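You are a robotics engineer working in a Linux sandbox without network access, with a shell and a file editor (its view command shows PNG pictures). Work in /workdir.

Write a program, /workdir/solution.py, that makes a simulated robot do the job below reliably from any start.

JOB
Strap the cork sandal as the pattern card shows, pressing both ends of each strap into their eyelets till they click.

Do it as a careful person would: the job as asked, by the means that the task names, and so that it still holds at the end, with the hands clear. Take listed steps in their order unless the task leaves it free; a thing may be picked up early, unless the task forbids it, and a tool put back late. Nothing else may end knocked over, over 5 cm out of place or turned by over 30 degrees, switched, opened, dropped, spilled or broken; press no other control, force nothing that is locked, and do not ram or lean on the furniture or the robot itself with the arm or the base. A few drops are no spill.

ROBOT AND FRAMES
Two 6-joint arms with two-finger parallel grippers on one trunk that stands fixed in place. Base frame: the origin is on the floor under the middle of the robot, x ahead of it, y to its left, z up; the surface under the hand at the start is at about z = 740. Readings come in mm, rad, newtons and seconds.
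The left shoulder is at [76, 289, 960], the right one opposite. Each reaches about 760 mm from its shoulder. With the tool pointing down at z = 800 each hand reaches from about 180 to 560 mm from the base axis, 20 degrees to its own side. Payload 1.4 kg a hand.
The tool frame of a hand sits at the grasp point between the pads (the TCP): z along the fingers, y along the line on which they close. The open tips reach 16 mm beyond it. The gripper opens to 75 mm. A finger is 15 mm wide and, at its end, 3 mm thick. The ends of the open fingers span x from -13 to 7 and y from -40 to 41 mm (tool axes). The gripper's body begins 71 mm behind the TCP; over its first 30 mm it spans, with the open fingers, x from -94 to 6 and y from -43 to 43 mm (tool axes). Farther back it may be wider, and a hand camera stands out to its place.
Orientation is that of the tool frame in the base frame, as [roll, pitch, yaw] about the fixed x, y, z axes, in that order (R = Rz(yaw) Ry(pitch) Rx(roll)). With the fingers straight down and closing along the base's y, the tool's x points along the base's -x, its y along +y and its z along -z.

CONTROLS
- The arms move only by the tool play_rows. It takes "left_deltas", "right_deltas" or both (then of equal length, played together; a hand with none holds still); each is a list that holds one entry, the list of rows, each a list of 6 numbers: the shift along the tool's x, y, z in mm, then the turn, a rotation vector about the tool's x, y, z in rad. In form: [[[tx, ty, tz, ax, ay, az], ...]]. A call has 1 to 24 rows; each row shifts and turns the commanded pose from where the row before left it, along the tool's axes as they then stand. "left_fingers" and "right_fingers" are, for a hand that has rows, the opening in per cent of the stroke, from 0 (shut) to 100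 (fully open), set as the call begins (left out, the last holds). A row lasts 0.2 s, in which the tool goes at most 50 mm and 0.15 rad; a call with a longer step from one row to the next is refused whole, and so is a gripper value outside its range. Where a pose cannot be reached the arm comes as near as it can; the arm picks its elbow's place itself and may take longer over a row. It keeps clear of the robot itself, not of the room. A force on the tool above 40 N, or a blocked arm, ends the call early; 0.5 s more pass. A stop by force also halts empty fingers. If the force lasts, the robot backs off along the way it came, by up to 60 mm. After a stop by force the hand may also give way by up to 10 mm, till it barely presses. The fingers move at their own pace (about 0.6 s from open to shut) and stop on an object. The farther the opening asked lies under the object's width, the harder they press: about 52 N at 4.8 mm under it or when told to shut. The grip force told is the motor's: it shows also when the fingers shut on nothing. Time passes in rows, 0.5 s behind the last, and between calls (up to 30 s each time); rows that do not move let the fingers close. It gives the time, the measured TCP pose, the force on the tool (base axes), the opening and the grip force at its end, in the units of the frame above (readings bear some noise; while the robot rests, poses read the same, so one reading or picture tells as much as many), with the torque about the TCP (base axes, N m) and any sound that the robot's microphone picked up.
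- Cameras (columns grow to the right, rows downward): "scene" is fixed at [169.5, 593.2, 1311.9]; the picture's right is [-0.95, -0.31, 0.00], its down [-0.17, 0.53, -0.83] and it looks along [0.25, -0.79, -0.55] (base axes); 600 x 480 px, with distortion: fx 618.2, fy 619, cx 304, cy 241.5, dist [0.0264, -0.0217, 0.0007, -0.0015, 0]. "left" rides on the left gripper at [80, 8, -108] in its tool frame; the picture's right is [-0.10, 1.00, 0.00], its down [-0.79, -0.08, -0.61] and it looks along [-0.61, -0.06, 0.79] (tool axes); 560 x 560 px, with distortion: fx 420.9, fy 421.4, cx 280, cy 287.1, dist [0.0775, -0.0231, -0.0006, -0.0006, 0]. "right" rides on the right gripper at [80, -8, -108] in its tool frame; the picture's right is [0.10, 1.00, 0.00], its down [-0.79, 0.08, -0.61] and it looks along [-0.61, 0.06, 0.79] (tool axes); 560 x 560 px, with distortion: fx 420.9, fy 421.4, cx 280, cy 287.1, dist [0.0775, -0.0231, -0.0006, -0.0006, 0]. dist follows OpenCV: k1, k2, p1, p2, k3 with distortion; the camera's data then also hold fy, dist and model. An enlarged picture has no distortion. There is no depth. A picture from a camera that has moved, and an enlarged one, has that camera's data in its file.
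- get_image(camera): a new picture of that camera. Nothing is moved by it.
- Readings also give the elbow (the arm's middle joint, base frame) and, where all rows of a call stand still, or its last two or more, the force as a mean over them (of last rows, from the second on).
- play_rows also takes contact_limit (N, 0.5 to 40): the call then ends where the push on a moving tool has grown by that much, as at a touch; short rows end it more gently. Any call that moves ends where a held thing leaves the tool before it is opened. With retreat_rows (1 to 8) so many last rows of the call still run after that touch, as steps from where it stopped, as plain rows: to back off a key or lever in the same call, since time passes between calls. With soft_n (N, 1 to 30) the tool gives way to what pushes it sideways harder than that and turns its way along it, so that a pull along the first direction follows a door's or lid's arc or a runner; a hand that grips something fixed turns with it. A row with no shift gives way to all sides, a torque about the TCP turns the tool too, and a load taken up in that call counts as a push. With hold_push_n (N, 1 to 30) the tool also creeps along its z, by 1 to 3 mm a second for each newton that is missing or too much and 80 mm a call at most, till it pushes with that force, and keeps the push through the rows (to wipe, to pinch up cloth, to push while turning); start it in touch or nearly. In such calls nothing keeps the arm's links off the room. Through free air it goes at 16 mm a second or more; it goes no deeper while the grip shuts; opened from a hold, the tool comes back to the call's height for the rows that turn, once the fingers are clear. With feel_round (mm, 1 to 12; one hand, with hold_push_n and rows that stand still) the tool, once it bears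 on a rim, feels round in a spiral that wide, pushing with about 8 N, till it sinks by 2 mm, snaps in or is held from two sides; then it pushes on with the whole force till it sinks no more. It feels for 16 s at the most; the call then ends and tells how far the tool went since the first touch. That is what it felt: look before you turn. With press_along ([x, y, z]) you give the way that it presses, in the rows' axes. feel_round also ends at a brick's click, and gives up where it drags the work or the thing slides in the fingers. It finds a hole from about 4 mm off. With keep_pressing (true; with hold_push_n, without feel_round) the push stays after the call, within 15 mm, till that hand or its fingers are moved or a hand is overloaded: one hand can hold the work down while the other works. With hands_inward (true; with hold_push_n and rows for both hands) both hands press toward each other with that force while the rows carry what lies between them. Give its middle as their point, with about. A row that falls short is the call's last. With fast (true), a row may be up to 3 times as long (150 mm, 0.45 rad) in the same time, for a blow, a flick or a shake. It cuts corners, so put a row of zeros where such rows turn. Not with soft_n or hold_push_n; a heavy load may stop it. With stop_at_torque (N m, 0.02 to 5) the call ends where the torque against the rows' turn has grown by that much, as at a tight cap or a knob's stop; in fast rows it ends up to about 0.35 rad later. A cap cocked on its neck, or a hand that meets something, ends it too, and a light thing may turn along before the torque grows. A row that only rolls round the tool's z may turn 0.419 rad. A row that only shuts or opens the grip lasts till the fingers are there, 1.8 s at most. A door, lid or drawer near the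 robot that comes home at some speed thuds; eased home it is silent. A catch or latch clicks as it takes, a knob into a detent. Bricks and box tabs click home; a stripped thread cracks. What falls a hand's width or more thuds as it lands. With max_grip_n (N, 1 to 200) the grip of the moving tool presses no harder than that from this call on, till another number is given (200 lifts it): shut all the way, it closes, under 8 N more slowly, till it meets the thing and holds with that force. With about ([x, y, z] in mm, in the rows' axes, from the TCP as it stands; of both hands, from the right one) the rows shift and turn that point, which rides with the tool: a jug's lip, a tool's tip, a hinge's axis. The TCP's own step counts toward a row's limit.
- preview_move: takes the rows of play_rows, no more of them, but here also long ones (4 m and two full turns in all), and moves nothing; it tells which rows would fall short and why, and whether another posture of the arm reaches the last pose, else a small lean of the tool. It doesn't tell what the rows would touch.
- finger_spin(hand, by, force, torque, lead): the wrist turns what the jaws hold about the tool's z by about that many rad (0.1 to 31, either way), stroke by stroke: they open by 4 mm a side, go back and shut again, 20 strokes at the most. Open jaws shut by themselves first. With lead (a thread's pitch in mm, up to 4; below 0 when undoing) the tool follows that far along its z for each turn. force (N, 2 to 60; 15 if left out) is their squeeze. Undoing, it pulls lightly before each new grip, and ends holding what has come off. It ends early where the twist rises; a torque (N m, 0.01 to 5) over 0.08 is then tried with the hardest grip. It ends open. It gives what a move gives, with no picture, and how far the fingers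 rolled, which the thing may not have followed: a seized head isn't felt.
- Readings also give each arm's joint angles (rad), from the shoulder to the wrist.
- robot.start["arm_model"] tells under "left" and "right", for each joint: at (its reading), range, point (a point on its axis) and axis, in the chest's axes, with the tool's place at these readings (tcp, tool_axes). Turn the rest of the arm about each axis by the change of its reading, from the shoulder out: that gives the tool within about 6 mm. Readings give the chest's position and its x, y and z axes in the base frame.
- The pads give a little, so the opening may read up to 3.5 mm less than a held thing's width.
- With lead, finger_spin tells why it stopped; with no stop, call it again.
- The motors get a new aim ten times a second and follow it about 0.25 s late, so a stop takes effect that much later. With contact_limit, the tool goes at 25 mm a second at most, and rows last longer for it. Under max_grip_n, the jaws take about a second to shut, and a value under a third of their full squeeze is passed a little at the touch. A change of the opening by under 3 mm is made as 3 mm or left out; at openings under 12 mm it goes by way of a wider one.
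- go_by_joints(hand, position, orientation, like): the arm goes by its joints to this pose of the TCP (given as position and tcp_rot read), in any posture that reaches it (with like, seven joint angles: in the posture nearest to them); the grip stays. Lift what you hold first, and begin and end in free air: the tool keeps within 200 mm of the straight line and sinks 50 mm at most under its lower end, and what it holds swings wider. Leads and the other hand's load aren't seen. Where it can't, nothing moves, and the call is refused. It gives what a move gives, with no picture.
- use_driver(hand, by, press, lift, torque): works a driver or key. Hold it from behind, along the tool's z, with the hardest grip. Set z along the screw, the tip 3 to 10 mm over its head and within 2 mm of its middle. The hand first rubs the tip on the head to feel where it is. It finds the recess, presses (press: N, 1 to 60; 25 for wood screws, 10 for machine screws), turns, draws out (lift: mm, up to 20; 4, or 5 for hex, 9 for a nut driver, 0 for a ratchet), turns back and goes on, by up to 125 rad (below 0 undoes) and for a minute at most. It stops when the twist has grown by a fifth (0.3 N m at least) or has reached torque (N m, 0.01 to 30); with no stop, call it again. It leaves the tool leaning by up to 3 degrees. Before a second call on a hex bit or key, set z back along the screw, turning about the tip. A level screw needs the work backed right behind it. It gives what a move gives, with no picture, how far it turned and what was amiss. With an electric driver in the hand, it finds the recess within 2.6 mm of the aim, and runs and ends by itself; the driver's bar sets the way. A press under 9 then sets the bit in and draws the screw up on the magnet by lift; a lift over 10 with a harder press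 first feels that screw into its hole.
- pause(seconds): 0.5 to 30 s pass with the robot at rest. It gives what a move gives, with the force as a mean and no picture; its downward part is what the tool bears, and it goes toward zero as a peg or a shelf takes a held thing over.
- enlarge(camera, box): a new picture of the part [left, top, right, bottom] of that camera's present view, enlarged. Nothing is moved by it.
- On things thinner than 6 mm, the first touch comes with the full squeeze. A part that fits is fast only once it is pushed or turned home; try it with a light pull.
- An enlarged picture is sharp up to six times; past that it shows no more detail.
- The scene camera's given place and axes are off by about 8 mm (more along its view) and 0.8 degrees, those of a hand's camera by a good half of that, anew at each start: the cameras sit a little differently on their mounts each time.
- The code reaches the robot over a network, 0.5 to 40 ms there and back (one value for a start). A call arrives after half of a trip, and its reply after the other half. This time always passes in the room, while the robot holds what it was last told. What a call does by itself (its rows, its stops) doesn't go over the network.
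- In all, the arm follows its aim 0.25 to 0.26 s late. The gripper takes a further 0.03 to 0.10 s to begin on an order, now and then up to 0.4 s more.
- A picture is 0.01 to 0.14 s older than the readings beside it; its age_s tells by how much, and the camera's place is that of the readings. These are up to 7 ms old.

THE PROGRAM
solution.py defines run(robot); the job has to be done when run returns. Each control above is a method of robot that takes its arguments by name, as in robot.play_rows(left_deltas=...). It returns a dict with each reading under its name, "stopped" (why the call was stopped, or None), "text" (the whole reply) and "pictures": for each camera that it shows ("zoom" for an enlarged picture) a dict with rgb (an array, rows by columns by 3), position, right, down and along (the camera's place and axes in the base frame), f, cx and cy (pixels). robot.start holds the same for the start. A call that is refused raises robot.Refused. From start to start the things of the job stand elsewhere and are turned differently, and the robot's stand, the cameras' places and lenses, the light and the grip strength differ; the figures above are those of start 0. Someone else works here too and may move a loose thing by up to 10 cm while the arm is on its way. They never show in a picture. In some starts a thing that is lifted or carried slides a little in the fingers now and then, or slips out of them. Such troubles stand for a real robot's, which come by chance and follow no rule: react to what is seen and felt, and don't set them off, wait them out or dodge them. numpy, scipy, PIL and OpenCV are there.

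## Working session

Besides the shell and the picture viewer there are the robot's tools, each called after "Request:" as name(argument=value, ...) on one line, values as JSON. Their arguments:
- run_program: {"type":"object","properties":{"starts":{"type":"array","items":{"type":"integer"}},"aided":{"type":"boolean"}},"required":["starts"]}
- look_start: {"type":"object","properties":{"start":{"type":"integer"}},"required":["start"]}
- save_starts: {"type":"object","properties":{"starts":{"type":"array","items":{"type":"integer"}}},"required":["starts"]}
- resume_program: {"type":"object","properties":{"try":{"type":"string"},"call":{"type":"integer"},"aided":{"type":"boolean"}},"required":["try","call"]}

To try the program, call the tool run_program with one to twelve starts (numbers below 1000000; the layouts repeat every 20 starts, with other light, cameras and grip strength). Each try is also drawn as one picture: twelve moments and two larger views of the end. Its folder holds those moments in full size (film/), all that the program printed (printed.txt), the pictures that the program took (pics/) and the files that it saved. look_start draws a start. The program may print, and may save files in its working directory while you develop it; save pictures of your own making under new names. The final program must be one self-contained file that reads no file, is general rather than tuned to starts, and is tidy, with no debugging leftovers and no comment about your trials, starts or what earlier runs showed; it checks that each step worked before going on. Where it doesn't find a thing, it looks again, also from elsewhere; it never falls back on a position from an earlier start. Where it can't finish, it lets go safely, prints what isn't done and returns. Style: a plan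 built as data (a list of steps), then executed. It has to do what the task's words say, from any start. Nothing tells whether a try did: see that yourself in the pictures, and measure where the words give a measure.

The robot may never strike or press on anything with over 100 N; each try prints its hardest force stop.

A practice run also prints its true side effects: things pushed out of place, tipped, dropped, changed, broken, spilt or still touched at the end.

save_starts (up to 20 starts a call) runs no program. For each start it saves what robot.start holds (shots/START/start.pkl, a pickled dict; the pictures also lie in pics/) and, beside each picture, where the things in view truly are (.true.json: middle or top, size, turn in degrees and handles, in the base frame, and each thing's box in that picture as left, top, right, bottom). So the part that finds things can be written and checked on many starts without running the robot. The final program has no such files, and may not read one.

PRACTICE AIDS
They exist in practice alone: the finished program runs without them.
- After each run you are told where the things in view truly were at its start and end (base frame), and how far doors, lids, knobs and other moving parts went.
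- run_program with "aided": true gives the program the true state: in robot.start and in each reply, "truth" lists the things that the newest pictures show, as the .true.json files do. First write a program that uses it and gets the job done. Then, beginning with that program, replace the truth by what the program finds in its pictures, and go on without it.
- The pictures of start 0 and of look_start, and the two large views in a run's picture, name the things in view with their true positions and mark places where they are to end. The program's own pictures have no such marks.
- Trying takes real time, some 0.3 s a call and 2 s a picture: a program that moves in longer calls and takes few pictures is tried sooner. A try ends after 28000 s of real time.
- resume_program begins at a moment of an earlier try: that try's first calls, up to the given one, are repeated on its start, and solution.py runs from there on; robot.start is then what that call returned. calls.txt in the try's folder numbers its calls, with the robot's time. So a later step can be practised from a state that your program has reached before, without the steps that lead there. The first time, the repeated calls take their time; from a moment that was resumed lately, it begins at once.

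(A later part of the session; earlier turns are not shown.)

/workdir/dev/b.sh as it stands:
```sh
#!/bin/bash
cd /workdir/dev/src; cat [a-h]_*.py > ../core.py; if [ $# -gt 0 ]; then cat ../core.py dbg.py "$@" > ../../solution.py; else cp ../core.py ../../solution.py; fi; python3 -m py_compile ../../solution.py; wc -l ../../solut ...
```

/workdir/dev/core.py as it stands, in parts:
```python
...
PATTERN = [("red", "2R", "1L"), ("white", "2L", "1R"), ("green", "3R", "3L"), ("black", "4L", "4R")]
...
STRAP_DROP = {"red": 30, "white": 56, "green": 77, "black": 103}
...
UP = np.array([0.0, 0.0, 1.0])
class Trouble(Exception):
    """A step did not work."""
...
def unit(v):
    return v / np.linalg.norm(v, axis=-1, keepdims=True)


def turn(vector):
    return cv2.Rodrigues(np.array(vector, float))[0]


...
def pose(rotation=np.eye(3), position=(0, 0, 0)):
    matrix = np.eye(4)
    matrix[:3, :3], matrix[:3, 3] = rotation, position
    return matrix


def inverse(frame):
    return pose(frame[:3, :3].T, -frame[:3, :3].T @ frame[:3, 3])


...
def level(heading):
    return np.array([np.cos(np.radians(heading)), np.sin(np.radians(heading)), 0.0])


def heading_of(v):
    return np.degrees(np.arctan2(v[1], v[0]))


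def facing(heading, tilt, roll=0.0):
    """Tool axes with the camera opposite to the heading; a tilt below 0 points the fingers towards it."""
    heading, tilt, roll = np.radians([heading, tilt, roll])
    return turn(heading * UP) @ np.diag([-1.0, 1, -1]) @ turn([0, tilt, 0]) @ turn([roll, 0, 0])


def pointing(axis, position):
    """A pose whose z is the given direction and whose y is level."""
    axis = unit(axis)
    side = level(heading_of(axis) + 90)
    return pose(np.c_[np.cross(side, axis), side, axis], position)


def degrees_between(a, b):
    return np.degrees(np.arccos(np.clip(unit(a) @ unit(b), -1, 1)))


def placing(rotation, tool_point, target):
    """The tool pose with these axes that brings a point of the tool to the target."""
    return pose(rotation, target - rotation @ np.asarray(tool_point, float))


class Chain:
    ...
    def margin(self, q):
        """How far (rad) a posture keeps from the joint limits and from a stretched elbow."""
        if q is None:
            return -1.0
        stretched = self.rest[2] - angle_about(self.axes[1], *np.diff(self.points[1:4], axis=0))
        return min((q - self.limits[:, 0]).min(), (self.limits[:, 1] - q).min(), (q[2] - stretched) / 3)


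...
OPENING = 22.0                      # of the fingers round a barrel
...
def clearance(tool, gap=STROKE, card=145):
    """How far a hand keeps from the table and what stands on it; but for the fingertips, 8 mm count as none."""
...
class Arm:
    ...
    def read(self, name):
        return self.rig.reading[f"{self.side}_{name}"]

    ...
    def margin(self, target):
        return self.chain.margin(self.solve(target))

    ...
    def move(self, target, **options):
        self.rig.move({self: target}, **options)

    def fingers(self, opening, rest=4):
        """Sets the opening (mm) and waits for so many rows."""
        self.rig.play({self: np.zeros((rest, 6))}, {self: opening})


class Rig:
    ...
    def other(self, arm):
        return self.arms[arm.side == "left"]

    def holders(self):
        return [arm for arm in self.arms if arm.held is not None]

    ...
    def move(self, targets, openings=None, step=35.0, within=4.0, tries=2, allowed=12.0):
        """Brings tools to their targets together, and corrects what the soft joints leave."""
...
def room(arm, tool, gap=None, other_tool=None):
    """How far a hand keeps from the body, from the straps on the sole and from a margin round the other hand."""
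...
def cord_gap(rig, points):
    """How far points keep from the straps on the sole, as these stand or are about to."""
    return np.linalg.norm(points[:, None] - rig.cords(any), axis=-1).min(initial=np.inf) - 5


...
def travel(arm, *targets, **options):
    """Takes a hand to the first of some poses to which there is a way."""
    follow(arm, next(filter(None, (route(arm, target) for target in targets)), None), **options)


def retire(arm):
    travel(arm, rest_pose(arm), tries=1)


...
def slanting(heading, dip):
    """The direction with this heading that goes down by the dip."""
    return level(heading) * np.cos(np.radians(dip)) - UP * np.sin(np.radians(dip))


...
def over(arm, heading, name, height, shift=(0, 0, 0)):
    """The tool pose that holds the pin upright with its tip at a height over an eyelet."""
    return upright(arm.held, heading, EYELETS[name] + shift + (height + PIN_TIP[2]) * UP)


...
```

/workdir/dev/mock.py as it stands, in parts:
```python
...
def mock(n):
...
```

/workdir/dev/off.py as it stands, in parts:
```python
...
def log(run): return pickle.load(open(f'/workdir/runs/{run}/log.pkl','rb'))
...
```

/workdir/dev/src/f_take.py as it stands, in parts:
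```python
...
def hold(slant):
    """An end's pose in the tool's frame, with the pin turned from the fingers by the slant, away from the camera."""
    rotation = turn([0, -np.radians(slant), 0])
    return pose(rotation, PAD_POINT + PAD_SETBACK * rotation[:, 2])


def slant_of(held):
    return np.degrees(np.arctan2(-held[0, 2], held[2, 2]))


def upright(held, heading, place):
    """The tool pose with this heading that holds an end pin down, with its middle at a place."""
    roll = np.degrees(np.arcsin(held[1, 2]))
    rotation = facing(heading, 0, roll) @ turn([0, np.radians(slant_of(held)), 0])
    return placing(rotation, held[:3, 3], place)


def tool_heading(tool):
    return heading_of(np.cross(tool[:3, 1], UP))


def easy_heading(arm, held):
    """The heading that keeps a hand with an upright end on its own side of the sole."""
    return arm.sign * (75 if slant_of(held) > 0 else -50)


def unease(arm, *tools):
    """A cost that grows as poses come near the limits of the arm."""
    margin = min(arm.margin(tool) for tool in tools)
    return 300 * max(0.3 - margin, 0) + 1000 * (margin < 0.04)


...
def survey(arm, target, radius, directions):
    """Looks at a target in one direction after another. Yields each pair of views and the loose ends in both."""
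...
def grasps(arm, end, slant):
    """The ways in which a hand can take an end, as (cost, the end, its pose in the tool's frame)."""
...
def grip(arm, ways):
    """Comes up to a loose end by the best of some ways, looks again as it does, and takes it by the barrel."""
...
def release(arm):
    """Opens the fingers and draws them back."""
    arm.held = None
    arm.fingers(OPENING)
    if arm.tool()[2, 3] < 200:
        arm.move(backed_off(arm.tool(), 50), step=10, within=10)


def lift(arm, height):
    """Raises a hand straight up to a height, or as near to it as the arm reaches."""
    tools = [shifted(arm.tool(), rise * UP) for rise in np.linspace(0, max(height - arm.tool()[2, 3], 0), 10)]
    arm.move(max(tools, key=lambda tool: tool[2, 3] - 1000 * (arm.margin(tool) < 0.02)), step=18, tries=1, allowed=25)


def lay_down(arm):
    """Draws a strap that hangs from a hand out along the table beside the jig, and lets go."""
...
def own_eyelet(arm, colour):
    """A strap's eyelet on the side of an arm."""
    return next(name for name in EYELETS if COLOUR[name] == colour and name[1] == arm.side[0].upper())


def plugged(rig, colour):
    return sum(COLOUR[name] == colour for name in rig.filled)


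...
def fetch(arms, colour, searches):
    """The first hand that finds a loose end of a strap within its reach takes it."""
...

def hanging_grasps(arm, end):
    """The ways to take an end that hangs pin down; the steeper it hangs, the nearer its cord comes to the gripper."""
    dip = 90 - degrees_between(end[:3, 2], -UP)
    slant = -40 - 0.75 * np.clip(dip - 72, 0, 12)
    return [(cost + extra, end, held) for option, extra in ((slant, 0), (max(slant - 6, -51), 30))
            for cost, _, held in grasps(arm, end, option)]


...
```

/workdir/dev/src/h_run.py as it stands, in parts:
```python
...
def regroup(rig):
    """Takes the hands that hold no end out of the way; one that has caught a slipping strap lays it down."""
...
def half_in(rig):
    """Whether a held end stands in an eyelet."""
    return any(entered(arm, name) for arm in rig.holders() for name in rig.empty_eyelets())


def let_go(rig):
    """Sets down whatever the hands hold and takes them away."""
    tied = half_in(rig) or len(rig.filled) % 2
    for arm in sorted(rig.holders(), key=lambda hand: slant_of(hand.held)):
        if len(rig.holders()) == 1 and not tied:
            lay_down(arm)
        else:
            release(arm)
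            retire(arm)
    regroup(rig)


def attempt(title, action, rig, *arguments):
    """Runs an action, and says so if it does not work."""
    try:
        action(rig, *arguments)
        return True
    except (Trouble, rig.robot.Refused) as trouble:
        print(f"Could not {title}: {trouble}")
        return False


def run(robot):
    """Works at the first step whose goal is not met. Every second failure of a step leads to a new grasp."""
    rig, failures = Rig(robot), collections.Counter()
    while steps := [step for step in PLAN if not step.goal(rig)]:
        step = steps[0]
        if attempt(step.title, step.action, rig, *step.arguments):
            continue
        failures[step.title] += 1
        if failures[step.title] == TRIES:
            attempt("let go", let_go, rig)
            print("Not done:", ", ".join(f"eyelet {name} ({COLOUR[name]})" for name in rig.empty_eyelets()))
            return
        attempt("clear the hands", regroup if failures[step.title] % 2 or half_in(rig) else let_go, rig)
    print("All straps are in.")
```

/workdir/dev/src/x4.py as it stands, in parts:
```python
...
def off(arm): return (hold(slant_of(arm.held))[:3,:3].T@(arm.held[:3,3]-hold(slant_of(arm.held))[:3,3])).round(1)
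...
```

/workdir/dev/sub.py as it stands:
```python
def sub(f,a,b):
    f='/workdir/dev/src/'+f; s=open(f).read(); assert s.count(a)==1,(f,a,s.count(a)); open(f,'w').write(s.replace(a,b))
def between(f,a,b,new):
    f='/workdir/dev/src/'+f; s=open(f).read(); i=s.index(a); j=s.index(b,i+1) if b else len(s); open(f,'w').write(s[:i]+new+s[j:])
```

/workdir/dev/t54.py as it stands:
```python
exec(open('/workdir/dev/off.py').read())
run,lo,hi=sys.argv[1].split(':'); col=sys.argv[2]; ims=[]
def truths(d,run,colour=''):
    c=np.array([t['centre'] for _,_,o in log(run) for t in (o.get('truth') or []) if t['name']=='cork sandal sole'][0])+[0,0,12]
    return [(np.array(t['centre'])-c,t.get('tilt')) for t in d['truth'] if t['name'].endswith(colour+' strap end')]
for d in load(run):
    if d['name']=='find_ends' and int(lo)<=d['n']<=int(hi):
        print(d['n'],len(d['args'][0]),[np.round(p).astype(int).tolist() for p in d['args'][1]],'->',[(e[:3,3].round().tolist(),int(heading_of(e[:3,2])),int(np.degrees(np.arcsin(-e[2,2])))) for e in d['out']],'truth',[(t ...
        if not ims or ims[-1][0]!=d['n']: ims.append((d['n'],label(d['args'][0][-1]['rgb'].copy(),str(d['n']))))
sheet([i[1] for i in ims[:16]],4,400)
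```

View /workdir/runs/035_start50/film.png

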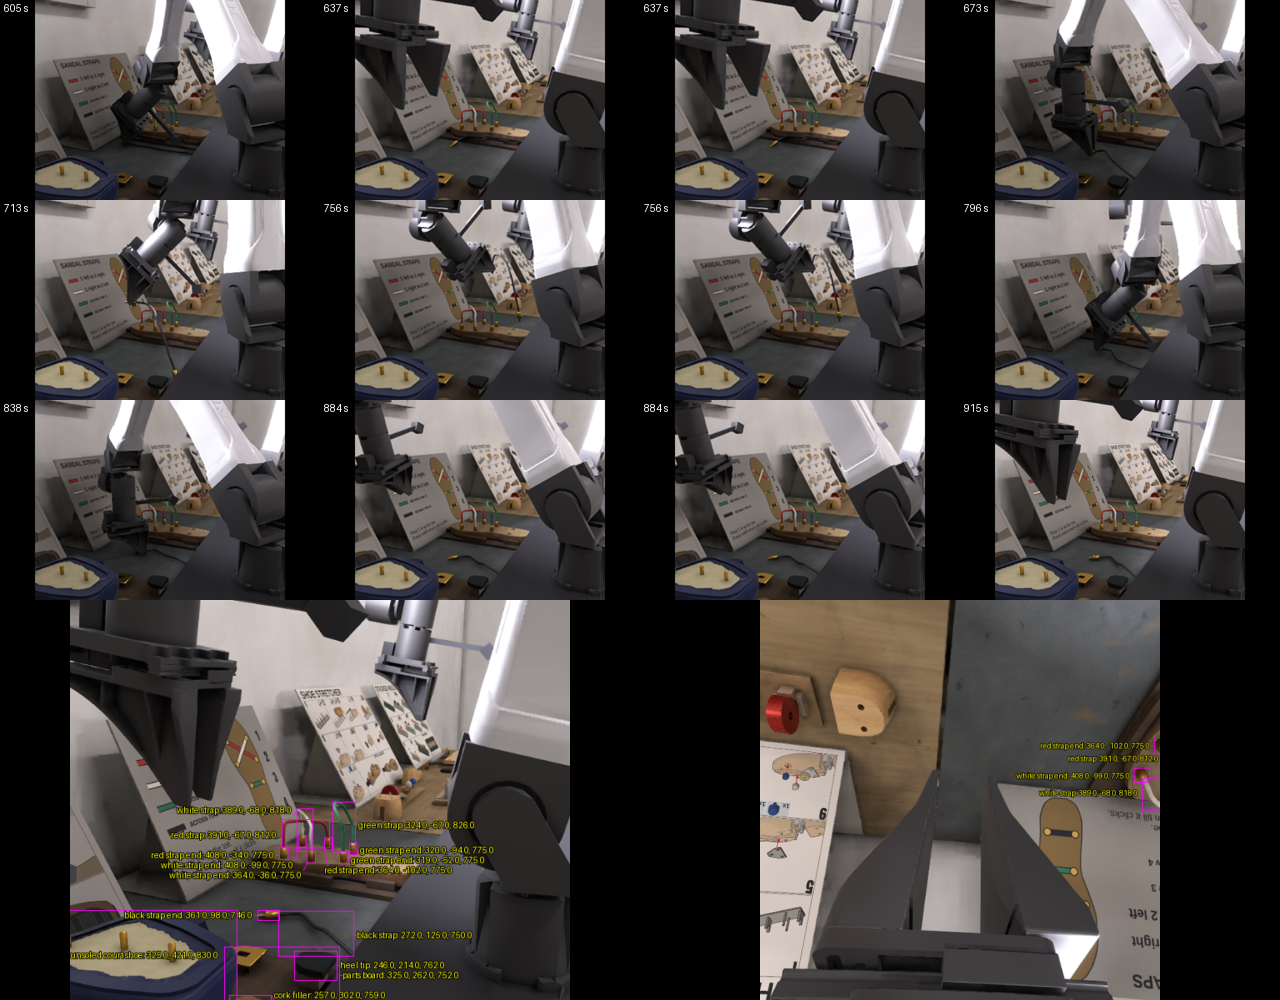

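```bash
cd /workdir && ls runs | tr '\n' ' '; python3 - <<'E'
exec(open('/workdir/dev/off.py').read())
import os
for r in sorted(os.listdir('runs')):
    if not os.path.exists(f'runs/{r}/log.pkl') or r<'020': continue
    try: L=log(r)
    except Exception as e: continue
    first={}; ev=[]
    for i,(n,k,o) in enumerate(L):
        if n not in('start','get_image','enlarge'): continue
        for t in o.get('truth') or []:
            if t['name'].endswith(' strap') and t['centre'][2]<747:
                p=np.array(t['centre'])
                if t['name'] in first and np.linalg.norm(p-first[t['name']])>6: ev.append((i,t['name'],(p-first[t['name']]).round().tolist()))
                first[t['name']]=p
    print(r,len(L),ev[:5])
E
```

```text
002_start0 003_start0 004_start0 005_start0 005_start5 006_start0 007_start0 008_start0 009_start0 010_start0 011_start0 012_start0 013_start0 013_start19 013_start2 013_start9 014_start0 015_start2 016_start9 017_start9 018_start0 018_start2 018_start9 019_start0 019_start2 019_start9 020_start21 020_start24 020_start30 021_start0 022_start0 022_start2 022_start9 023_start9 024_start0 024_start2 024_start9 025_start0 025_start2 025_start9 026_start0 026_start2 026_start9 027_start0 027_start2 027_start9 028_start0 028_start2 028_start9 029_start0 029_start2 029_start9 030_start0 030_start2 030_start9 031_start9 032_start41 032_start43 032_start44 032_start46 032_start47 032_start52 033_start45 033_start46 033_start47 033_start48 033_start50 033_start51 033_start53 033_start54 034_start50 035_start50 020_start21 151 []
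020_start24 146 []
020_start30 143 []
022_start0 78 []
022_start2 84 []
022_start9 60 []
024_start0 56 []
024_start2 90 []
024_start9 62 []
025_start0 113 []
025_start2 115 []
025_start9 100 []
026_start0 441 []
026_start2 187 []
026_start9 208 []
027_start0 76 []
027_start2 78 []
027_start9 76 []
028_start0 606 []
028_start2 269 []
028_start9 214 []
029_start0 154 []
029_start2 249 []
029_start9 148 []
030_start0 786 []
030_start2 286 []
030_start9 724 []
032_start41 755 []
032_start43 892 []
032_start44 691 []
032_start46 613 []
032_start47 1134 []
032_start52 601 []
033_start45 556 []
033_start46 632 []
033_start47 612 []
033_start48 573 []
033_start50 729 []
033_start51 601 []
033_start53 634 []
033_start54 612 []
034_start50 123 []
035_start50 242 [(67, 'black strap', [-56.0, 107.0, 3.0]), (151, 'black strap', [0.0, -62.0, 0.0])]
```

```bash
cd /workdir && python3 - <<'E'
exec(open('/workdir/dev/sub.py').read())
between('f_take.py','def hanging_grasps(',None,'''def leads(arm):
    """Whether a hand holds its end as it takes one from the table; that hand presses first."""
    return 30 < slant_of(arm.held) < 60


def hanging_grasps(arm, end, above):
    """The ways to take an end that hangs from the other hand's end above, so that the cord passes the gripper."""
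    dip, bearing = 90 - degrees_between(end[:3, 2], -UP), heading_of(above - end[:3, 3])
    slant = -40 - 0.75 * np.clip(dip - 72, 0, 12)
    options = [(slant, 0), (max(slant - 6, -51), 30)] if leads(arm.rig.other(arm)) else [(45, 0)]
    return [(cost + extra + 2 * max(degrees_between(level(tool_heading(end @ inverse(held))),
                                                    -np.sign(option) * level(bearing)) - 25, 0), end, held)
            for option, extra in options for cost, _, held in grasps(arm, end, option)]


def let_hang(arm, colour):
    """Lets a strap hang free beside the sole. Gives a tool pose to offer it from, and the free end's likely pose then.

    A leading hand holds its end pin down and, by tipping it first, makes the cord arch over to the camera's side.
    """
    drop, heading = STRAP_DROP[colour], easy_heading(arm, arm.held)
    if not leads(arm):
        lift(arm, drop + 80)
        aside = arm.end()[:3, 3] + 90 * unit(arm.tool()[:3, 2] * [0.5, 0.5, 0] - arm.end()[:3, 2] * [1, 1, 0])
        return arm.tool(), pointing(-UP, aside - (drop + 60 * (1 + arm.end()[2, 2])) * UP)
    aside = np.array([-30, arm.sign * 130, max(drop + 75, 150)])
    stops = [pose(facing(heading, tilt), aside) for tilt in range(-30, 31, 5)]
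    stops = [stop for stop in stops if arm.margin(stop) > 0.08]
    for stop in stops[:1] + stops[-1:]:
        travel(arm, stop, step=25, tries=1)
    return (upright(arm.held, heading, aside),
            pointing(slanting(heading + 180, 50 + 0.32 * drop), aside - 96 * level(heading) - drop * UP))


def present(arm, tool, free):
    """Shifts and swings a hand from a pose to where the other can best take the free end; gives that end's pose."""
    dangle, ways = inverse(tool) @ free, []
    for x, y, z, swing in itertools.product(range(-120, 1, 30), (-70, -40, -10), (55, 75), range(0, 360, 10)):
        place = np.array([x, arm.sign * y, z])
        offer = placing(turn(np.radians(swing) * UP) @ tool[:3, :3], dangle[:3, 3], place)
        bearing = arm.sign * heading_of((offer @ arm.held)[:3, 3] - place)
        ways.append((unease(arm, offer) + abs(bearing - (75 if leads(arm) else 110)) / 2 + abs(x + 60) / 5
                     + abs(y + 40) / 5 + abs(z - 75) / 2 + 3 * max(50 - cord_gap(arm.rig, place[None]), 0), offer))
    ways = [(cost + min([way[0] for way in hanging_grasps(arm.rig.other(arm), offer @ dangle, offer[:3, 3])],
                        default=1000), offer) for cost, offer in sorted(ways, key=lambda way: way[0])[:25]]
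    travel(arm, *(offer for _, offer in sorted(ways, key=lambda way: way[0])[:5]), step=25, tries=1)
    return arm.tool() @ dangle


def take_over(rig, colour):
    """Takes the end that hangs from the other hand or, if it was lost later, from its eyelet."""
    if plugged(rig, colour):
        arms = sorted(rig.arms, key=lambda hand: own_eyelet(hand, colour) in rig.filled)
        return lift(fetch(arms, colour, [stray_grasps]), 50)
    holder, = rig.holders()
    arm, (tool, end) = rig.other(holder), let_hang(holder, colour)
    for _ in range(4):
        likely = present(holder, tool, end)
        sights = survey(arm, likely[:3, 3], 150, [(25, 22), (55, 22), (40, 0), (0, 10), (75, 30)])
        tool, end = holder.tool(), next((end for _, ends in sights for end in ends if end[2, 3] > 0), None)
        if end is None:
            raise Trouble("its free end was not found")
        if np.linalg.norm(end[:3, 3] - likely[:3, 3]) < 45 and degrees_between(end[:3, 2], likely[:3, 2]) < 20:
            grip(arm, hanging_grasps(arm, end, tool[:3, 3]))
            if abs(slant_of(holder.held)) > 60:
                release(holder)
                retire(holder)
            return
        retire(arm)
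    raise Trouble("its free end did not keep still")
''')
between('h_run.py','def let_go(','def attempt(','''def give_up_hold(rig):
    """One hand lets its end go; if nothing else holds the strap, it lays it down."""
    if rig.holders():
        arm = max(rig.holders(), key=lambda hand: slant_of(hand.held))
        if len(rig.holders()) == 1 and len(rig.filled) % 2 == 0 and not half_in(rig):
            lay_down(arm)
        arm.held = None
    regroup(rig)


''')
sub('h_run.py','''            attempt("let go", let_go, rig)
''','''            for _ in rig.arms:
                attempt("let go", give_up_hold, rig)
''')
sub('h_run.py','''else let_go, rig)''','''else give_up_hold, rig)''')
E
dev/b.sh; cat > dev/t55.py <<'E'
exec(open('/workdir/dev/mock.py').read())
def info(arm,T,o=None): return 'h%4d m%.2f r%3d c%3d'%(tool_heading(T),arm.margin(T),room(arm,T,OPENING,o),clearance(T,OPENING,400))
for n in [int(a) for a in sys.argv[2:]]:
    rig,c,ends=mock(n); print('layout',n,c)
    for col,A,B in PATTERN:
      for mode in sys.argv[1].split(','):
        t0=time.time(); a=rig.left if A[1]=='L' else rig.right; b=rig.other(a)
        if mode=='-42': a,b=b,a; a.held=hold(-42); a.fingers(0); a.move(upright(a.held,easy_heading(a,a.held),np.array([-65,a.sign*40,75.])))
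        else:
            sl=90 if mode=='90' else 45
            cost,end,held=min([w for end in ends(col) for w in grasps(a,end,sl)],key=lambda w:w[0]); a.move(end@inverse(held)); a.fingers(0); a.held=hold(sl); lift(a,130)
        tool,free=let_hang(a,col)
        if mode[0]=='s':
            p=(tool@a.held)[:3,3]; free=pose(position=p)@pose(turn(np.radians(float(mode[1:]))*UP))@pose(position=-p)@free
        free=present(a,tool,free); W=hanging_grasps(b,free,a.tool()[:3,3]); s='%-5s %4s pres %s %s free %s'%(col,mode,a.tool()[:3,3].round(),info(a,a.tool()),free[:3,3].round())
        if W: cost,_,held=min(W,key=lambda w:w[0]); T=free@inverse(held); s+=' | take %3d spin%3d %s'%(cost,np.degrees(np.arcsin(T[2,1])),info(b,T))
        print(s,'t%.0f'%(time.time()-t0)); a.held=None; a.fingers(OPENING); retire(a)
      rig.filled|={A,B}
E
python3 dev/t55.py 45,-42,90,s80,s-80 0 2 & python3 dev/t55.py 45,-42,90,s80,s-80 9 > /tmp/o9; wait; cat /tmp/o9
```

```text
1675 ../../solution.py
layout 0 [335. -69. 772.]
red     45 pres [-32. -63. 119.] h -74 m0.65 r 81 c 97 free [-60.  40.  75.] | take  68 spin  0 h -74 m0.43 r  6 c 77 t6
red    -42 pres [-93.  50. 124.] h -69 m0.69 r 39 c107 free [-60. -40.  75.] | take   0 spin  0 h -74 m0.68 r 35 c 70 t4
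red     90 pres [ -6. -42. 177.] h -73 m0.30 r124 c161 free [-30.  40.  75.] | take 263 spin  0 h  66 m0.33 r  3 c 60 t3
red    s80 pres [-96. -52. 119.] h 175 m0.38 r 10 c 95 free [-60.  40.  75.] | take 273 spin -8 h-120 m0.40 r -3 c 75 t8
red   s-80 pres [-92. -23. 119.] h -34 m0.30 r 42 c 95 free [-60.  70.  75.] | take 224 spin 28 h -45 m0.63 r  3 c 70 t8
white   45 pres [-15.  27. 145.] h  65 m0.30 r 73 c109 free [-60. -70.  75.] | take  37 spin  0 h  65 m0.68 r 12 c 77 t9
white  -42 pres [-93. -50. 150.] h  70 m0.54 r 47 c133 free [-60.  40.  75.] | take   6 spin  0 h  62 m0.37 r 52 c 61 t3
white   90 pres [-20.  65. 183.] h  62 m0.21 r107 c166 free [-60. -10.  55.] | take  90 spin  0 h -80 m0.37 r 22 c 50 t5
white  s80 pres [-92.  53. 145.] h  34 m0.31 r 46 c109 free [-60. -40.  75.] | take 158 spin-17 h  63 m0.46 r  8 c 73 t9
white s-80 pres [-109.   57.  145.] h 174 m0.28 r 36 c115 free [-90. -40.  75.] | take 253 spin 14 h 134 m0.33 r  2 c 73 t9
green   45 pres [-32. -63. 166.] h -74 m0.53 r 92 c127 free [-60.  40.  75.] | take  12 spin  0 h -74 m0.57 r 30 c 77 t8
green  -42 pres [-93.  50. 171.] h -69 m0.64 r 61 c154 free [-60. -40.  75.] | take   0 spin  0 h -74 m0.68 r 52 c 70 t4
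layout 9 [435.  31. 772.]
red     45 pres [-32. -63. 119.] h -75 m0.41 r176 c 97 free [-60.  40.  75.] | take  68 spin  0 h -75 m0.44 r  6 c 77 t6
red    -42 pres [-93.  50. 124.] h -70 m0.67 r 87 c107 free [-60. -40.  75.] | take   0 spin  0 h -74 m0.37 r 35 c 70 t3Traceback (most recent call last):
  File "/workdir/dev/t55.py", line 11, in <module>
    cost,end,held=min([w for end in ends(col) for w in grasps(a,end,sl)],key=lambda w:w[0]); a.move(end@inverse(held)); a.fingers(0); a.held=hold(sl); lift(a,130)
                  ~~~^^^^^^^^^^^^^^^^^^^^^^^^^^^^^^^^^^^^^^^^^^^^^^^^^^^^^^^^^^^^^^^^^^^^^^
ValueError: min() iterable argument is empty
Traceback (most recent call last):
  File "/workdir/dev/t55.py", line 11, in <module>
    cost,end,held=min([w for end in ends(col) for w in grasps(a,end,sl)],key=lambda w:w[0]); a.move(end@inverse(held)); a.fingers(0); a.held=hold(sl); lift(a,130)
                  ~~~^^^^^^^^^^^^^^^^^^^^^^^^^^^^^^^^^^^^^^^^^^^^^^^^^^^^^^^^^^^^^^^^^^^^^^
ValueError: min() iterable argument is empty
```

```bash
cd /workdir && python3 - <<'E'
exec(open('/workdir/dev/sub.py').read())
between('f_take.py','def leads(','def hanging_grasps(','''def role(arm):
    """What the slant of its hold makes a hand good for: to press its end first, or last, or only to hand it over."""
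    slant = slant_of(arm.held)
    return "none" if abs(slant) > 60 else "first" if slant > 30 else "last"


''')
sub('f_take.py','''    options = [(slant, 0), (max(slant - 6, -51), 30)] if leads(arm.rig.other(arm)) else [(45, 0)]
''','''    options = [(45, 0)] if role(arm.rig.other(arm)) == "last" else [(slant, 0), (max(slant - 6, -51), 30)]
''')
sub('f_take.py','''    if not leads(arm):''','''    if role(arm) != "first":''')
sub('f_take.py','''A leading hand holds its end pin down and, by tipping it first, makes the cord arch over to the camera's side.''','''If it can, the hand holds its end pin down and, by tipping it on the way, makes the cord arch over to one side.''')
sub('f_take.py','''(75 if leads(arm) else 110)''','''(110 if role(arm) == "last" else 75)''')
sub('f_take.py','''            if abs(slant_of(holder.held)) > 60:''','''            if role(holder) == "none":''')
E
dev/b.sh; sed -i "s/for end in ends(col) for w in grasps(a,end,sl)\]/for end in ends(col) for s_ in (sl,-sl) for w in grasps(a,end,s_)]/; s/a.held=hold(sl); lift/a.held=hold(slant_of(held)); lift/" dev/t55.py; python3 dev/t55.py 90 0 2 & python3 dev/t55.py 45,90 9 > /tmp/o9; wait; cat /tmp/o9; python3 dev/res.py 033_start50 558 "[(lambda r,n:len(r.holders())==2,'left'),(lambda r,n:len(r.filled)%2==1 and len(r.holders())==1,'right')]"
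```

```text
1676 ../../solution.py
layout 0 [335. -69. 772.]
red     90 pres [ -6. -42. 177.] h -73 m0.30 r124 c161 free [-30.  40.  75.] | take 224 spin  0 h -71 m0.69 r 13 c 63 t7
white   90 pres [-20.  65. 183.] h  62 m0.21 r107 c166 free [-60. -10.  55.] | take  64 spin  0 h  69 m0.34 r 11 c 57 t8
green   90 pres [-48. -38. 204.] h  98 m0.21 r 95 c188 free [-60.  40.  55.] | take  68 spin  0 h -68 m0.60 r 13 c 53 t8
black   90 pres [-16.   4. 250.] h  47 m0.33 r 74 c228 free [-60. -70.  75.] | take  14 spin  0 h  72 m0.35 r 26 c 74 t9
layout 2 [ 485 -119  772]
red     90 pres [-67. -35. 157.] h 107 m0.30 r128 c141 free [-90.  40.  55.] | take 311 spin  0 h -69 m0.57 r-10 c 49 t7
layout 9 [435.  31. 772.]
red     45 pres [-32. -63. 119.] h -75 m0.41 r176 c 97 free [-60.  40.  75.] | take  68 spin  0 h -75 m0.44 r  6 c 77 t6
red     90 pres [-109.  -68.  157.] h  97 m0.28 r 64 c141 free [-120.   10.   55.] | take 305 spin  0 h -84 m0.63 r -9 c 57 t7
white   45 pres [-32.  33. 145.] h  74 m0.47 r 86 c109 free [-60. -70.  75.] | take  42 spin  0 h  74 m0.47 r 12 c 77 t7
white   90 pres [-97.  65. 183.] h-106 m0.25 r101 c167 free [-120.  -10.   55.] | take 147 spin  0 h  53 m0.62 r  1 c 57 t8
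green   45 pres [-32. -63. 166.] h -75 m0.41 r 97 c127 free [-60.  40.  75.] | take  12 spin  0 h -75 m0.55 r 30 c 77 t8
green   90 pres [-107.  -68.  204.] h  99 m0.09 r 80 c188 free [-120.   10.   55.] | take  67 spin  0 h -66 m0.52 r 12 c 57 t9
black   45 pres [-62.  63. 192.] h  74 m0.43 r 93 c156 free [-90. -40.  75.] | take   4 spin -2 h  51 m0.67 r 28 c 76 t9
black   90 pres [-111.   68.  230.] h -96 m0.07 r103 c202 free [-120.  -10.   55.] | take  13 spin  0 h  61 m0.67 r 21 c 57 t9
1763 ../../solution.pyTraceback (most recent call last):
  File "/workdir/dev/t55.py", line 15, in <module>
    free=present(a,tool,free); W=hanging_grasps(b,free,a.tool()[:3,3]); s='%-5s %4s pres %s %s free %s'%(col,mode,a.tool()[:3,3].round(),info(a,a.tool()),free[:3,3].round())
  File "<string>", line 1320, in present
  File "<string>", line 913, in travel
  File "<string>", line 904, in follow
Trouble: the left hand has no free way
```

Request:
resume_program(try="runs/033_start50", call=558, aided=true)

```text
start 50: the program ran to its end; ended at 1343 s after 537 calls; force stops 1, the hardest at 40 N; side effects: none; picture: runs/036_start50/film.png
truly, at the start (base frame, mm): red strap middle [344.0, -162.0, 744.0]; red strap end middle [265.0, -168.0, 746.0], turned -85.0 degrees; red strap end middle [422.0, -155.0, 746.0], turned -85.0 degrees; white strap middle [363.0, 111.0, 744.0]; white strap end middle [276.0, 125.0, 746.0], turned -99.0 degrees; white strap end middle [450.0, 98.0, 746.0], turned -99.0 degrees; green strap middle [302.0, -255.0, 744.0]; green strap end middle [398.0, -276.0, 746.0], turned -103.0 degrees; black strap middle [325.0, 19.0, 743.0]; black strap end middle [214.0, 14.0, 746.0], turned -88.0 degrees; black strap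 end middle [435.0, 23.0, 746.0], turned -88.0 degrees; cork sandal sole middle [335.0, -69.0, 760.0], turned 0.0 degrees; heel tip middle [246.0, 214.0, 762.0], turned -180.0 degrees; heel plate middle [324.0, 214.0, 759.0], turned -180.0 degrees; heel block middle [370.0, -430.0, 762.0], turned -90.0 degrees; block heel middle [399.0, 214.0, 764.0], turned -180.0 degrees
truly, at the end (base frame, mm): red strap middle [391.0, -67.0, 812.0]; red strap end middle [408.0, -34.0, 775.0], turned -137.0 degrees; red strap end middle [364.0, -102.0, 775.0], turned -157.0 degrees; white strap middle [389.0, -68.0, 818.0]; white strap end middle [408.0, -99.0, 775.0], turned -43.0 degrees; white strap end middle [364.0, -36.0, 775.0], turned -6.0 degrees; green strap middle [324.0, -67.0, 826.0]; green strap end middle [319.0, -52.0, 775.0], turned -154.0 degrees; green strap end middle [320.0, -94.0, 775.0], turned -155.0 degrees; black strap middle [287.0, -208.0, 744.0]; black strap end middle [314.0, -137.0, 748.0], turned 29.0 degrees; black strap end middle [203.0, -213.0, 747.0], turned -121.0 degrees; unsoled court shoe middle [325.0, 421.0, 830.0], turned -180.0 degrees; cork filler middle [257.0, 302.0, 759.0], turned -180.0 degrees; heel tip middle [246.0, 214.0, 762.0], turned -180.0 degrees; parts board middle [325.0, 262.0, 752.0], turned -90.0 degrees
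Could not press the black strap's first end in: the end slipped from the left hand
Could not take the black strap's other end: its free end was not found
Could not take the black strap's other end: its free end was not found
Could not take the black strap's other end: stopped in row 11 (left hand): the arm was blocked (forearm on the robot's body); the commanded pose is now the measured one
Could not clear the hands: a hand fell short of its pose
Could not take the black strap's other end: a hand fell short of its pose
Could not pick up the black strap: stopped in row 11 (right hand): the force on the tool passed its limit at 40 N (the readings are from after the stop); the commanded pose is now the measured one
Could not take the black strap's other end: the fingers missed the barrel
Could not take the black strap's other end: the fingers missed the barrel
Not done: eyelet 4L (black), eyelet 4R (black)
537 calls
```

```bash
cd /workdir && cat runs/036_start50/trace.txt | cut -c1-200; python3 dev/t54.py 036_start50:0:330 black | uniq | cut -c1-260
```

```text
24 take the black strap's other end [('left', 10.2, 45, [0.9, 0.0, -0.3]), ('right', 10.6, -47, [0.4, 0.0, -0.3])] t 644.5 14
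FAULT left 24
FAILED the end slipped from the left hand
27 press the black strap's first end in [('right', 10.6, -47, [0.4, 0.0, -0.3])] t 651.0 16
FAILED its free end was not found
112 take the black strap's other end [('right', 10.2, -47, [0.4, 0.0, -0.3])] t 760.5 54
FAILED its free end was not found
148 take the black strap's other end [('right', 10.2, -47, [0.4, 0.0, -0.3])] t 816.8 75
217 pick up the black strap [('right', 10.6, -90, [-0.8, 0.0, 0.3])] t 897.4 92
   [223] ['the left forearm leant on something, up to 6 N']
   [253] ['the left forearm leant on something, up to 28 N', "stopped in row 11 (left hand): the arm was blocked (forearm on the robot's body); the commanded pose is now the measured one"]
FAILED stopped in row 11 (left hand): the arm was blocked (forearm on the robot's body); the commanded pose is now the measured one
253 take the black strap's other end [('right', 10.6, -90, [-0.8, 0.0, 0.3])] t 949.5 115
   [255] ['the left forearm leant on something, up to 35 N', 'hardest press of base, trunk or arm so far: 32 N']
   [256] ['the left forearm leant on something, up to 29 N', 'hardest press of base, trunk or arm so far: 32 N']
   [257] ['the left forearm leant on something, up to 23 N', 'hardest press of base, trunk or arm so far: 32 N']
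   [259] ['the left forearm leant on something, up to 25 N', 'hardest press of base, trunk or arm so far: 32 N']
   [260] ['the left forearm leant on something, up to 25 N', 'hardest press of base, trunk or arm so far: 32 N']
   [270] ['the left forearm leant on something, up to 23 N', 'hardest press of base, trunk or arm so far: 32 N']
FAILED a hand fell short of its pose
270 take the black strap's other end [('right', 10.6, -90, [-0.8, 0.0, 0.3])] t 968.7 125
   [271] ['hardest press of base, trunk or arm so far: 32 N']
   [273] ['hardest press of base, trunk or arm so far: 32 N']
   [274] ['hardest press of base, trunk or arm so far: 32 N']
   [275] ['hardest press of base, trunk or arm so far: 32 N']
   [276] ['hardest press of base, trunk or arm so far: 32 N']
   [278] ['hardest press of base, trunk or arm so far: 32 N']
   [279] ['hardest press of base, trunk or arm so far: 32 N']
   [280] ['hardest press of base, trunk or arm so far: 32 N']
   [282] ['hardest press of base, trunk or arm so far: 32 N']
   [283] ['hardest press of base, trunk or arm so far: 32 N']
   [284] ['hardest press of base, trunk or arm so far: 32 N']
   [286] ['hardest press of base, trunk or arm so far: 32 N']
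   [287] ['hardest press of base, trunk or arm so far: 32 N']
   [289] ['hardest press of base, trunk or arm so far: 32 N']
   [292] ['hardest press of base, trunk or arm so far: 32 N']
   [295] ['hardest press of base, trunk or arm so far: 32 N']
   [298] ['hardest press of base, trunk or arm so far: 32 N']
   [301] ['hardest press of base, trunk or arm so far: 32 N']
   [304] ['hardest press of base, trunk or arm so far: 32 N']
   [307] ['hardest press of base, trunk or arm so far: 32 N']
   [308] ['hardest press of base, trunk or arm so far: 32 N']
   [310] ['hardest press of base, trunk or arm so far: 32 N']
   [313] ['hardest press of base, trunk or arm so far: 32 N']
   [316] ['hardest press of base, trunk or arm so far: 32 N']
   [319] ['hardest press of base, trunk or arm so far: 32 N']
   [322] ['hardest press of base, trunk or arm so far: 32 N']
   [325] ['hardest press of base, trunk or arm so far: 32 N']
   [327] ['hardest press of base, trunk or arm so far: 32 N']
   [329] ['the right forearm leant on something, up to 28 N', 'hardest press of base, trunk or arm so far: 32 N', 'stopped in row 11 (right hand): the force on the tool passed its limit at 40 N (the r
FAILED stopped in row 11 (right hand): the force on the tool passed its limit at 40 N (the readings are from after the stop); the commanded pose is now the measured one
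329 pick up the black strap [] t 1041.2 143
   [330] ['the right forearm leant on something, up to 11 N', 'hardest press of base, trunk or arm so far: 32 N']
   [331] ['the right forearm leant on something, up to 9 N', 'hardest press of base, trunk or arm so far: 32 N']
   [333] ['the right forearm leant on something, up to 9 N', 'hardest press of base, trunk or arm so far: 32 N']
   [334] ['the right forearm leant on something, up to 9 N', 'hardest press of base, trunk or arm so far: 32 N']
   [335] ['the right forearm leant on something, up to 9 N', 'hardest press of base, trunk or arm so far: 32 N']
   [336] ['hardest press of base, trunk or arm so far: 32 N']
   [338] ['hardest press of base, trunk or arm so far: 32 N']
   [339] ['hardest press of base, trunk or arm so far: 32 N']
   [341] ['hardest press of base, trunk or arm so far: 32 N']
   [344] ['hardest press of base, trunk or arm so far: 32 N']
   [347] ['hardest press of base, trunk or arm so far: 32 N']
   [350] ['hardest press of base, trunk or arm so far: 32 N']
   [353] ['hardest press of base, trunk or arm so far: 32 N']
   [356] ['hardest press of base, trunk or arm so far: 32 N']
   [359] ['hardest press of base, trunk or arm so far: 32 N']
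   [360] ['hardest press of base, trunk or arm so far: 32 N']
   [362] ['hardest press of base, trunk or arm so far: 32 N']
   [365] ['hardest press of base, trunk or arm so far: 32 N']
   [368] ['hardest press of base, trunk or arm so far: 32 N']
   [371] ['hardest press of base, trunk or arm so far: 32 N']
   [374] ['hardest press of base, trunk or arm so far: 32 N']
   [377] ['hardest press of base, trunk or arm so far: 32 N']
   [379] ['hardest press of base, trunk or arm so far: 32 N']
   [381] ['hardest press of base, trunk or arm so far: 32 N']
   [383] ['hardest press of base, trunk or arm so far: 32 N']
   [385] ['hardest press of base, trunk or arm so far: 32 N']
   [386] ['hardest press of base, trunk or arm so far: 32 N']
   [387] ['hardest press of base, trunk or arm so far: 32 N']
   [388] ['hardest press of base, trunk or arm so far: 32 N']
   [389] ['hardest press of base, trunk or arm so far: 32 N']
389 pick up the black strap [('right', 10.6, -90, [-1.7, 0.0, 0.0])] t 1111.1 161
   [390] ['hardest press of base, trunk or arm so far: 32 N']
   [392] ['hardest press of base, trunk or arm so far: 32 N']
   [393] ['hardest press of base, trunk or arm so far: 32 N']
   [395] ['hardest press of base, trunk or arm so far: 32 N']
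   [398] ['hardest press of base, trunk or arm so far: 32 N']
   [401] ['hardest press of base, trunk or arm so far: 32 N']
   [404] ['hardest press of base, trunk or arm so far: 32 N']
   [407] ['hardest press of base, trunk or arm so far: 32 N']
   [409] ['hardest press of base, trunk or arm so far: 32 N']
   [410] ['hardest press of base, trunk or arm so far: 32 N']
   [412] ['hardest press of base, trunk or arm so far: 32 N']
   [413] ['hardest press of base, trunk or arm so far: 32 N']
   [414] ['hardest press of base, trunk or arm so far: 32 N']
   [417] ['hardest press of base, trunk or arm so far: 32 N']
   [420] ['hardest press of base, trunk or arm so far: 32 N']
   [423] ['hardest press of base, trunk or arm so far: 32 N']
   [425] ['hardest press of base, trunk or arm so far: 32 N']
   [426] ['hardest press of base, trunk or arm so far: 32 N']
   [428] ['hardest press of base, trunk or arm so far: 32 N']
   [431] ['hardest press of base, trunk or arm so far: 32 N']
   [438] ['hardest press of base, trunk or arm so far: 32 N']
   [440] ['hardest press of base, trunk or arm so far: 32 N']
   [442] ['hardest press of base, trunk or arm so far: 32 N']
   [444] ['hardest press of base, trunk or arm so far: 32 N']
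   [445] ['hardest press of base, trunk or arm so far: 32 N']
   [447] ['hardest press of base, trunk or arm so far: 32 N']
   [448] ['hardest press of base, trunk or arm so far: 32 N']
   [449] ['hardest press of base, trunk or arm so far: 32 N']
   [450] ['hardest press of base, trunk or arm so far: 32 N']
FAILED the fingers missed the barrel
450 take the black strap's other end [('right', 10.6, -90, [-1.7, 0.0, 0.0])] t 1203.5 202
   [451] ['hardest press of base, trunk or arm so far: 32 N']
   [452] ['hardest press of base, trunk or arm so far: 32 N']
   [454] ['hardest press of base, trunk or arm so far: 32 N']
   [455] ['hardest press of base, trunk or arm so far: 32 N']
   [457] ['hardest press of base, trunk or arm so far: 32 N']
   [458] ['hardest press of base, trunk or arm so far: 32 N']
   [460] ['hardest press of base, trunk or arm so far: 32 N']
   [463] ['hardest press of base, trunk or arm so far: 32 N']
   [466] ['hardest press of base, trunk or arm so far: 32 N']
   [469] ['hardest press of base, trunk or arm so far: 32 N']
   [470] ['hardest press of base, trunk or arm so far: 32 N']
   [471] ['hardest press of base, trunk or arm so far: 32 N']
   [474] ['hardest press of base, trunk or arm so far: 32 N']
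   [476] ['hardest press of base, trunk or arm so far: 32 N']
   [477] ['hardest press of base, trunk or arm so far: 32 N']
   [479] ['hardest press of base, trunk or arm so far: 32 N']
   [482] ['hardest press of base, trunk or arm so far: 32 N']
   [483] ['hardest press of base, trunk or arm so far: 32 N']
   [486] ['hardest press of base, trunk or arm so far: 32 N']
   [489] ['hardest press of base, trunk or arm so far: 32 N']
   [491] ['hardest press of base, trunk or arm so far: 32 N']
   [492] ['hardest press of base, trunk or arm so far: 32 N']
   [494] ['hardest press of base, trunk or arm so far: 32 N']
   [497] ['hardest press of base, trunk or arm so far: 32 N']
   [500] ['hardest press of base, trunk or arm so far: 32 N']
   [501] ['hardest press of base, trunk or arm so far: 32 N']
   [502] ['hardest press of base, trunk or arm so far: 32 N']
   [504] ['hardest press of base, trunk or arm so far: 32 N']
   [506] ['hardest press of base, trunk or arm so far: 32 N']
   [508] ['hardest press of base, trunk or arm so far: 32 N']
   [509] ['hardest press of base, trunk or arm so far: 32 N']
   [511] ['hardest press of base, trunk or arm so far: 32 N']
   [512] ['hardest press of base, trunk or arm so far: 32 N']
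   [513] ['hardest press of base, trunk or arm so far: 32 N']
   [514] ['hardest press of base, trunk or arm so far: 32 N']
FAILED the fingers missed the barrel
514 take the black strap's other end [('right', 10.6, -90, [-1.7, 0.0, 0.0])] t 1315.1 249
   [515] ['hardest press of base, trunk or arm so far: 32 N']
   [517] ['hardest press of base, trunk or arm so far: 32 N']
   [518] ['hardest press of base, trunk or arm so far: 32 N']
   [519] ['hardest press of base, trunk or arm so far: 32 N']
   [520] ['hardest press of base, trunk or arm so far: 32 N']
   [522] ['hardest press of base, trunk or arm so far: 32 N']
   [523] ['hardest press of base, trunk or arm so far: 32 N']
   [524] ['hardest press of base, trunk or arm so far: 32 N']
   [526] ['hardest press of base, trunk or arm so far: 32 N']
   [527] ['hardest press of base, trunk or arm so far: 32 N']
   [528] ['hardest press of base, trunk or arm so far: 32 N']
   [530] ['hardest press of base, trunk or arm so far: 32 N']
   [531] ['hardest press of base, trunk or arm so far: 32 N']
   [532] ['hardest press of base, trunk or arm so far: 32 N']
   [534] ['hardest press of base, trunk or arm so far: 32 N']
   [535] ['hardest press of base, trunk or arm so far: 32 N']
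   [537] ['hardest press of base, trunk or arm so far: 32 N']
15 2 [[-79, -46, 69]] -> [([-75.0, -42.0, 64.0], -134, 81)] truth [([-79.0, -46.0, 67.0], 8), ([-22.0, 18.0, 180.0], 1)]
41 2 [[-48, 23, 83]] -> [([-48.0, 21.0, 82.0], -97, 47)] truth [([-88.0, -45.0, 177.0], 6), ([-49.0, 21.0, 82.0], 44)]
52 2 [] -> [] truth [([-61.0, -38.0, 170.0], 6), ([-60.0, 39.0, 75.0], 43)]
55 2 [] -> [] truth [([-61.0, -38.0, 170.0], 6), ([-61.0, 39.0, 75.0], 43)]
58 2 [] -> [] truth [([-61.0, -38.0, 170.0], 6), ([-61.0, 39.0, 74.0], 43)]
63 2 [] -> [] truth [([-61.0, -38.0, 170.0], 6), ([-61.0, 39.0, 75.0], 43)]
63 2 [[-60, 39, 75]] -> [([-59.0, 38.0, 76.0], 94, -37)] truth [([-61.0, -38.0, 170.0], 6), ([-61.0, 39.0, 75.0], 43)]
74 2 [] -> [] truth [([-88.0, -31.0, 168.0], 6), ([-62.0, 42.0, 73.0], 43)]
77 2 [] -> [] truth [([-88.0, -31.0, 168.0], 6), ([-62.0, 42.0, 73.0], 43)]
90 2 [] -> [] truth [([-88.0, -31.0, 168.0], 6), ([-62.0, 42.0, 73.0], 43)]
90 2 [[-61, 42, 74]] -> [([-60.0, 40.0, 72.0], -97, 49)] truth [([-88.0, -31.0, 168.0], 6), ([-62.0, 42.0, 73.0], 43)]
101 2 [] -> [] truth [([-61.0, -37.0, 172.0], 6), ([-61.0, 40.0, 76.0], 44)]
104 2 [] -> [] truth [([-61.0, -37.0, 172.0], 6), ([-61.0, 40.0, 76.0], 44)]
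107 2 [] -> [] truth [([-61.0, -37.0, 172.0], 6), ([-61.0, 40.0, 76.0], 44)]
112 2 [] -> [] truth [([-61.0, -37.0, 172.0], 6), ([-61.0, 40.0, 76.0], 44)]
112 2 [[-60, 40, 76]] -> [] truth [([-61.0, -37.0, 172.0], 6), ([-61.0, 40.0, 76.0], 44)]
112 2 [] -> [] truth [([-61.0, -37.0, 172.0], 6), ([-61.0, 40.0, 76.0], 44)]
126 2 [[-48, 24, 82]] -> [([-43.0, 17.0, 78.0], -99, 46)] truth [([-87.0, -44.0, 175.0], 6), ([-49.0, 23.0, 80.0], 43)]
137 2 [] -> [] truth [([-68.0, -37.0, 172.0], 6), ([-68.0, 41.0, 77.0], 43)]
140 2 [] -> [] truth [([-68.0, -37.0, 172.0], 6), ([-68.0, 41.0, 77.0], 43)]
143 2 [] -> [] truth [([-68.0, -37.0, 172.0], 6), ([-67.0, 41.0, 77.0], 43)]
148 2 [] -> [] truth [([-68.0, -37.0, 172.0], 6), ([-67.0, 41.0, 77.0], 43)]
148 2 [[-66, 40, 77]] -> [] truth [([-68.0, -37.0, 172.0], 6), ([-67.0, 41.0, 77.0], 43)]
148 2 [] -> [] truth [([-68.0, -37.0, 172.0], 6), ([-67.0, 41.0, 77.0], 43)]
168 1 [[-15, 292, -26]] -> [] truth [([-121.0, -162.0, -26.0], 90), ([20.0, -166.0, -25.0], 95)]
171 1 [[-15, 287, -26]] -> [] truth [([-121.0, -162.0, -26.0], 90), ([20.0, -166.0, -25.0], 95)]
174 1 [[-6, 288, -26]] -> [] truth [([-121.0, -162.0, -26.0], 90), ([20.0, -166.0, -25.0], 95)]
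177 1 [[-18, 293, -26]] -> [] truth [([-121.0, -162.0, -26.0], 90), ([20.0, -166.0, -25.0], 95)]
180 1 [[-13, 284, -26]] -> [] truth [([-121.0, -162.0, -26.0], 90), ([20.0, -166.0, -25.0], 95)]
183 1 [[-17, 289, -26]] -> [] truth [([-121.0, -162.0, -26.0], 90), ([20.0, -166.0, -25.0], 95)]
189 1 [[21, -164, -26], [195, -104, -26], [254, -93, -26], [195, -54, -26], [256, -31, -26]] -> [([21.0, -166.0, -26.0], -107, 0)] truth [([-121.0, -162.0, -26.0], 90), ([20.0, -166.0, -25.0], 95)]
192 1 [[21, -163, -26], [-120, -161, -26]] -> [([20.0, -165.0, -26.0], -106, 0), ([-121.0, -162.0, -26.0], -97, 0)] truth [([-121.0, -162.0, -26.0], 90), ([20.0, -166.0, -25.0], 95)]
195 1 [[22, -165, -26], [-121, -162, -26]] -> [([21.0, -166.0, -26.0], -104, 0), ([-121.0, -162.0, -26.0], -97, 0)] truth [([-121.0, -162.0, -26.0], 90), ([20.0, -166.0, -25.0], 95)]
198 1 [[21, -165, -26], [-121, -162, -26]] -> [([21.0, -167.0, -26.0], -105, 0), ([-122.0, -163.0, -26.0], -98, 0)] truth [([-121.0, -162.0, -26.0], 90), ([20.0, -166.0, -25.0], 95)]
201 1 [[23, -163, -26]] -> [([22.0, -166.0, -26.0], -107, 0)] truth [([-121.0, -162.0, -26.0], 90), ([20.0, -166.0, -25.0], 95)]
204 1 [[22, -164, -26], [264, -52, -26]] -> [([21.0, -166.0, -26.0], -107, 0)] truth [([-121.0, -162.0, -26.0], 90), ([20.0, -166.0, -25.0], 95)]
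227 2 [] -> [] truth [([-138.0, -31.0, 63.0], 43), ([-67.0, -48.0, 222.0], 95)]
230 2 [] -> [] truth [([-138.0, -31.0, 63.0], 43), ([-67.0, -48.0, 222.0], 95)]
230 2 [[-137, -29, 65]] -> [] truth [([-138.0, -31.0, 63.0], 43), ([-67.0, -48.0, 222.0], 95)]
236 2 [] -> [] truth [([-138.0, -31.0, 63.0], 43), ([-67.0, -48.0, 222.0], 95)]
239 2 [] -> [] truth [([-138.0, -31.0, 63.0], 43), ([-67.0, -48.0, 222.0], 95)]
239 2 [[-137, -30, 65]] -> [] truth [([-138.0, -31.0, 63.0], 43), ([-67.0, -48.0, 222.0], 95)]
239 2 [[-137, -30, 65]] -> [([-141.0, -37.0, 65.0], 90, -39)] truth [([-138.0, -31.0, 63.0], 43), ([-67.0, -48.0, 222.0], 95)]
290 1 [[-15, 291, -26]] -> [] truth [([-127.0, -158.0, -25.0], 98)]
293 1 [[-15, 288, -26]] -> [] truth [([-127.0, -158.0, -25.0], 98)]
296 1 [[-5, 288, -26]] -> [] truth [([-127.0, -158.0, -25.0], 98)]
299 1 [[-17, 292, -26]] -> [([-16.0, 306.0, -26.0], 162, 0)] truth [([-127.0, -158.0, -25.0], 98)]
302 1 [[-12, 284, -26]] -> [] truth [([-127.0, -158.0, -25.0], 98)]
305 1 [[-17, 289, -26]] -> [] truth [([-127.0, -158.0, -25.0], 98)]
311 1 [[194, -105, -26], [254, -94, -26], [194, -55, -26], [255, -33, -26]] -> [] truth [([-55.0, -51.0, -17.0], 97), ([-127.0, -158.0, -25.0], 98)]
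314 1 [[197, -32, -26]] -> [] truth [([-127.0, -158.0, -25.0], 98)]
317 1 [[-124, -163, -26]] -> [([-127.0, -159.0, -26.0], 137, 0)] truth [([-55.0, -51.0, -17.0], 97), ([-127.0, -158.0, -25.0], 98)]
320 1 [[-125, -161, -26]] -> [([-127.0, -160.0, -26.0], 141, 0)] truth [([-55.0, -51.0, -17.0], 97), ([-127.0, -158.0, -25.0], 98)]
323 1 [] -> [] truth [([-55.0, -51.0, -17.0], 97), ([-127.0, -158.0, -25.0], 98)]
326 1 [[267, -53, -26], [217, -72, -26]] -> [([268.0, -49.0, -26.0], 74, 0)] truth [([-127.0, -158.0, -25.0], 98)]
```

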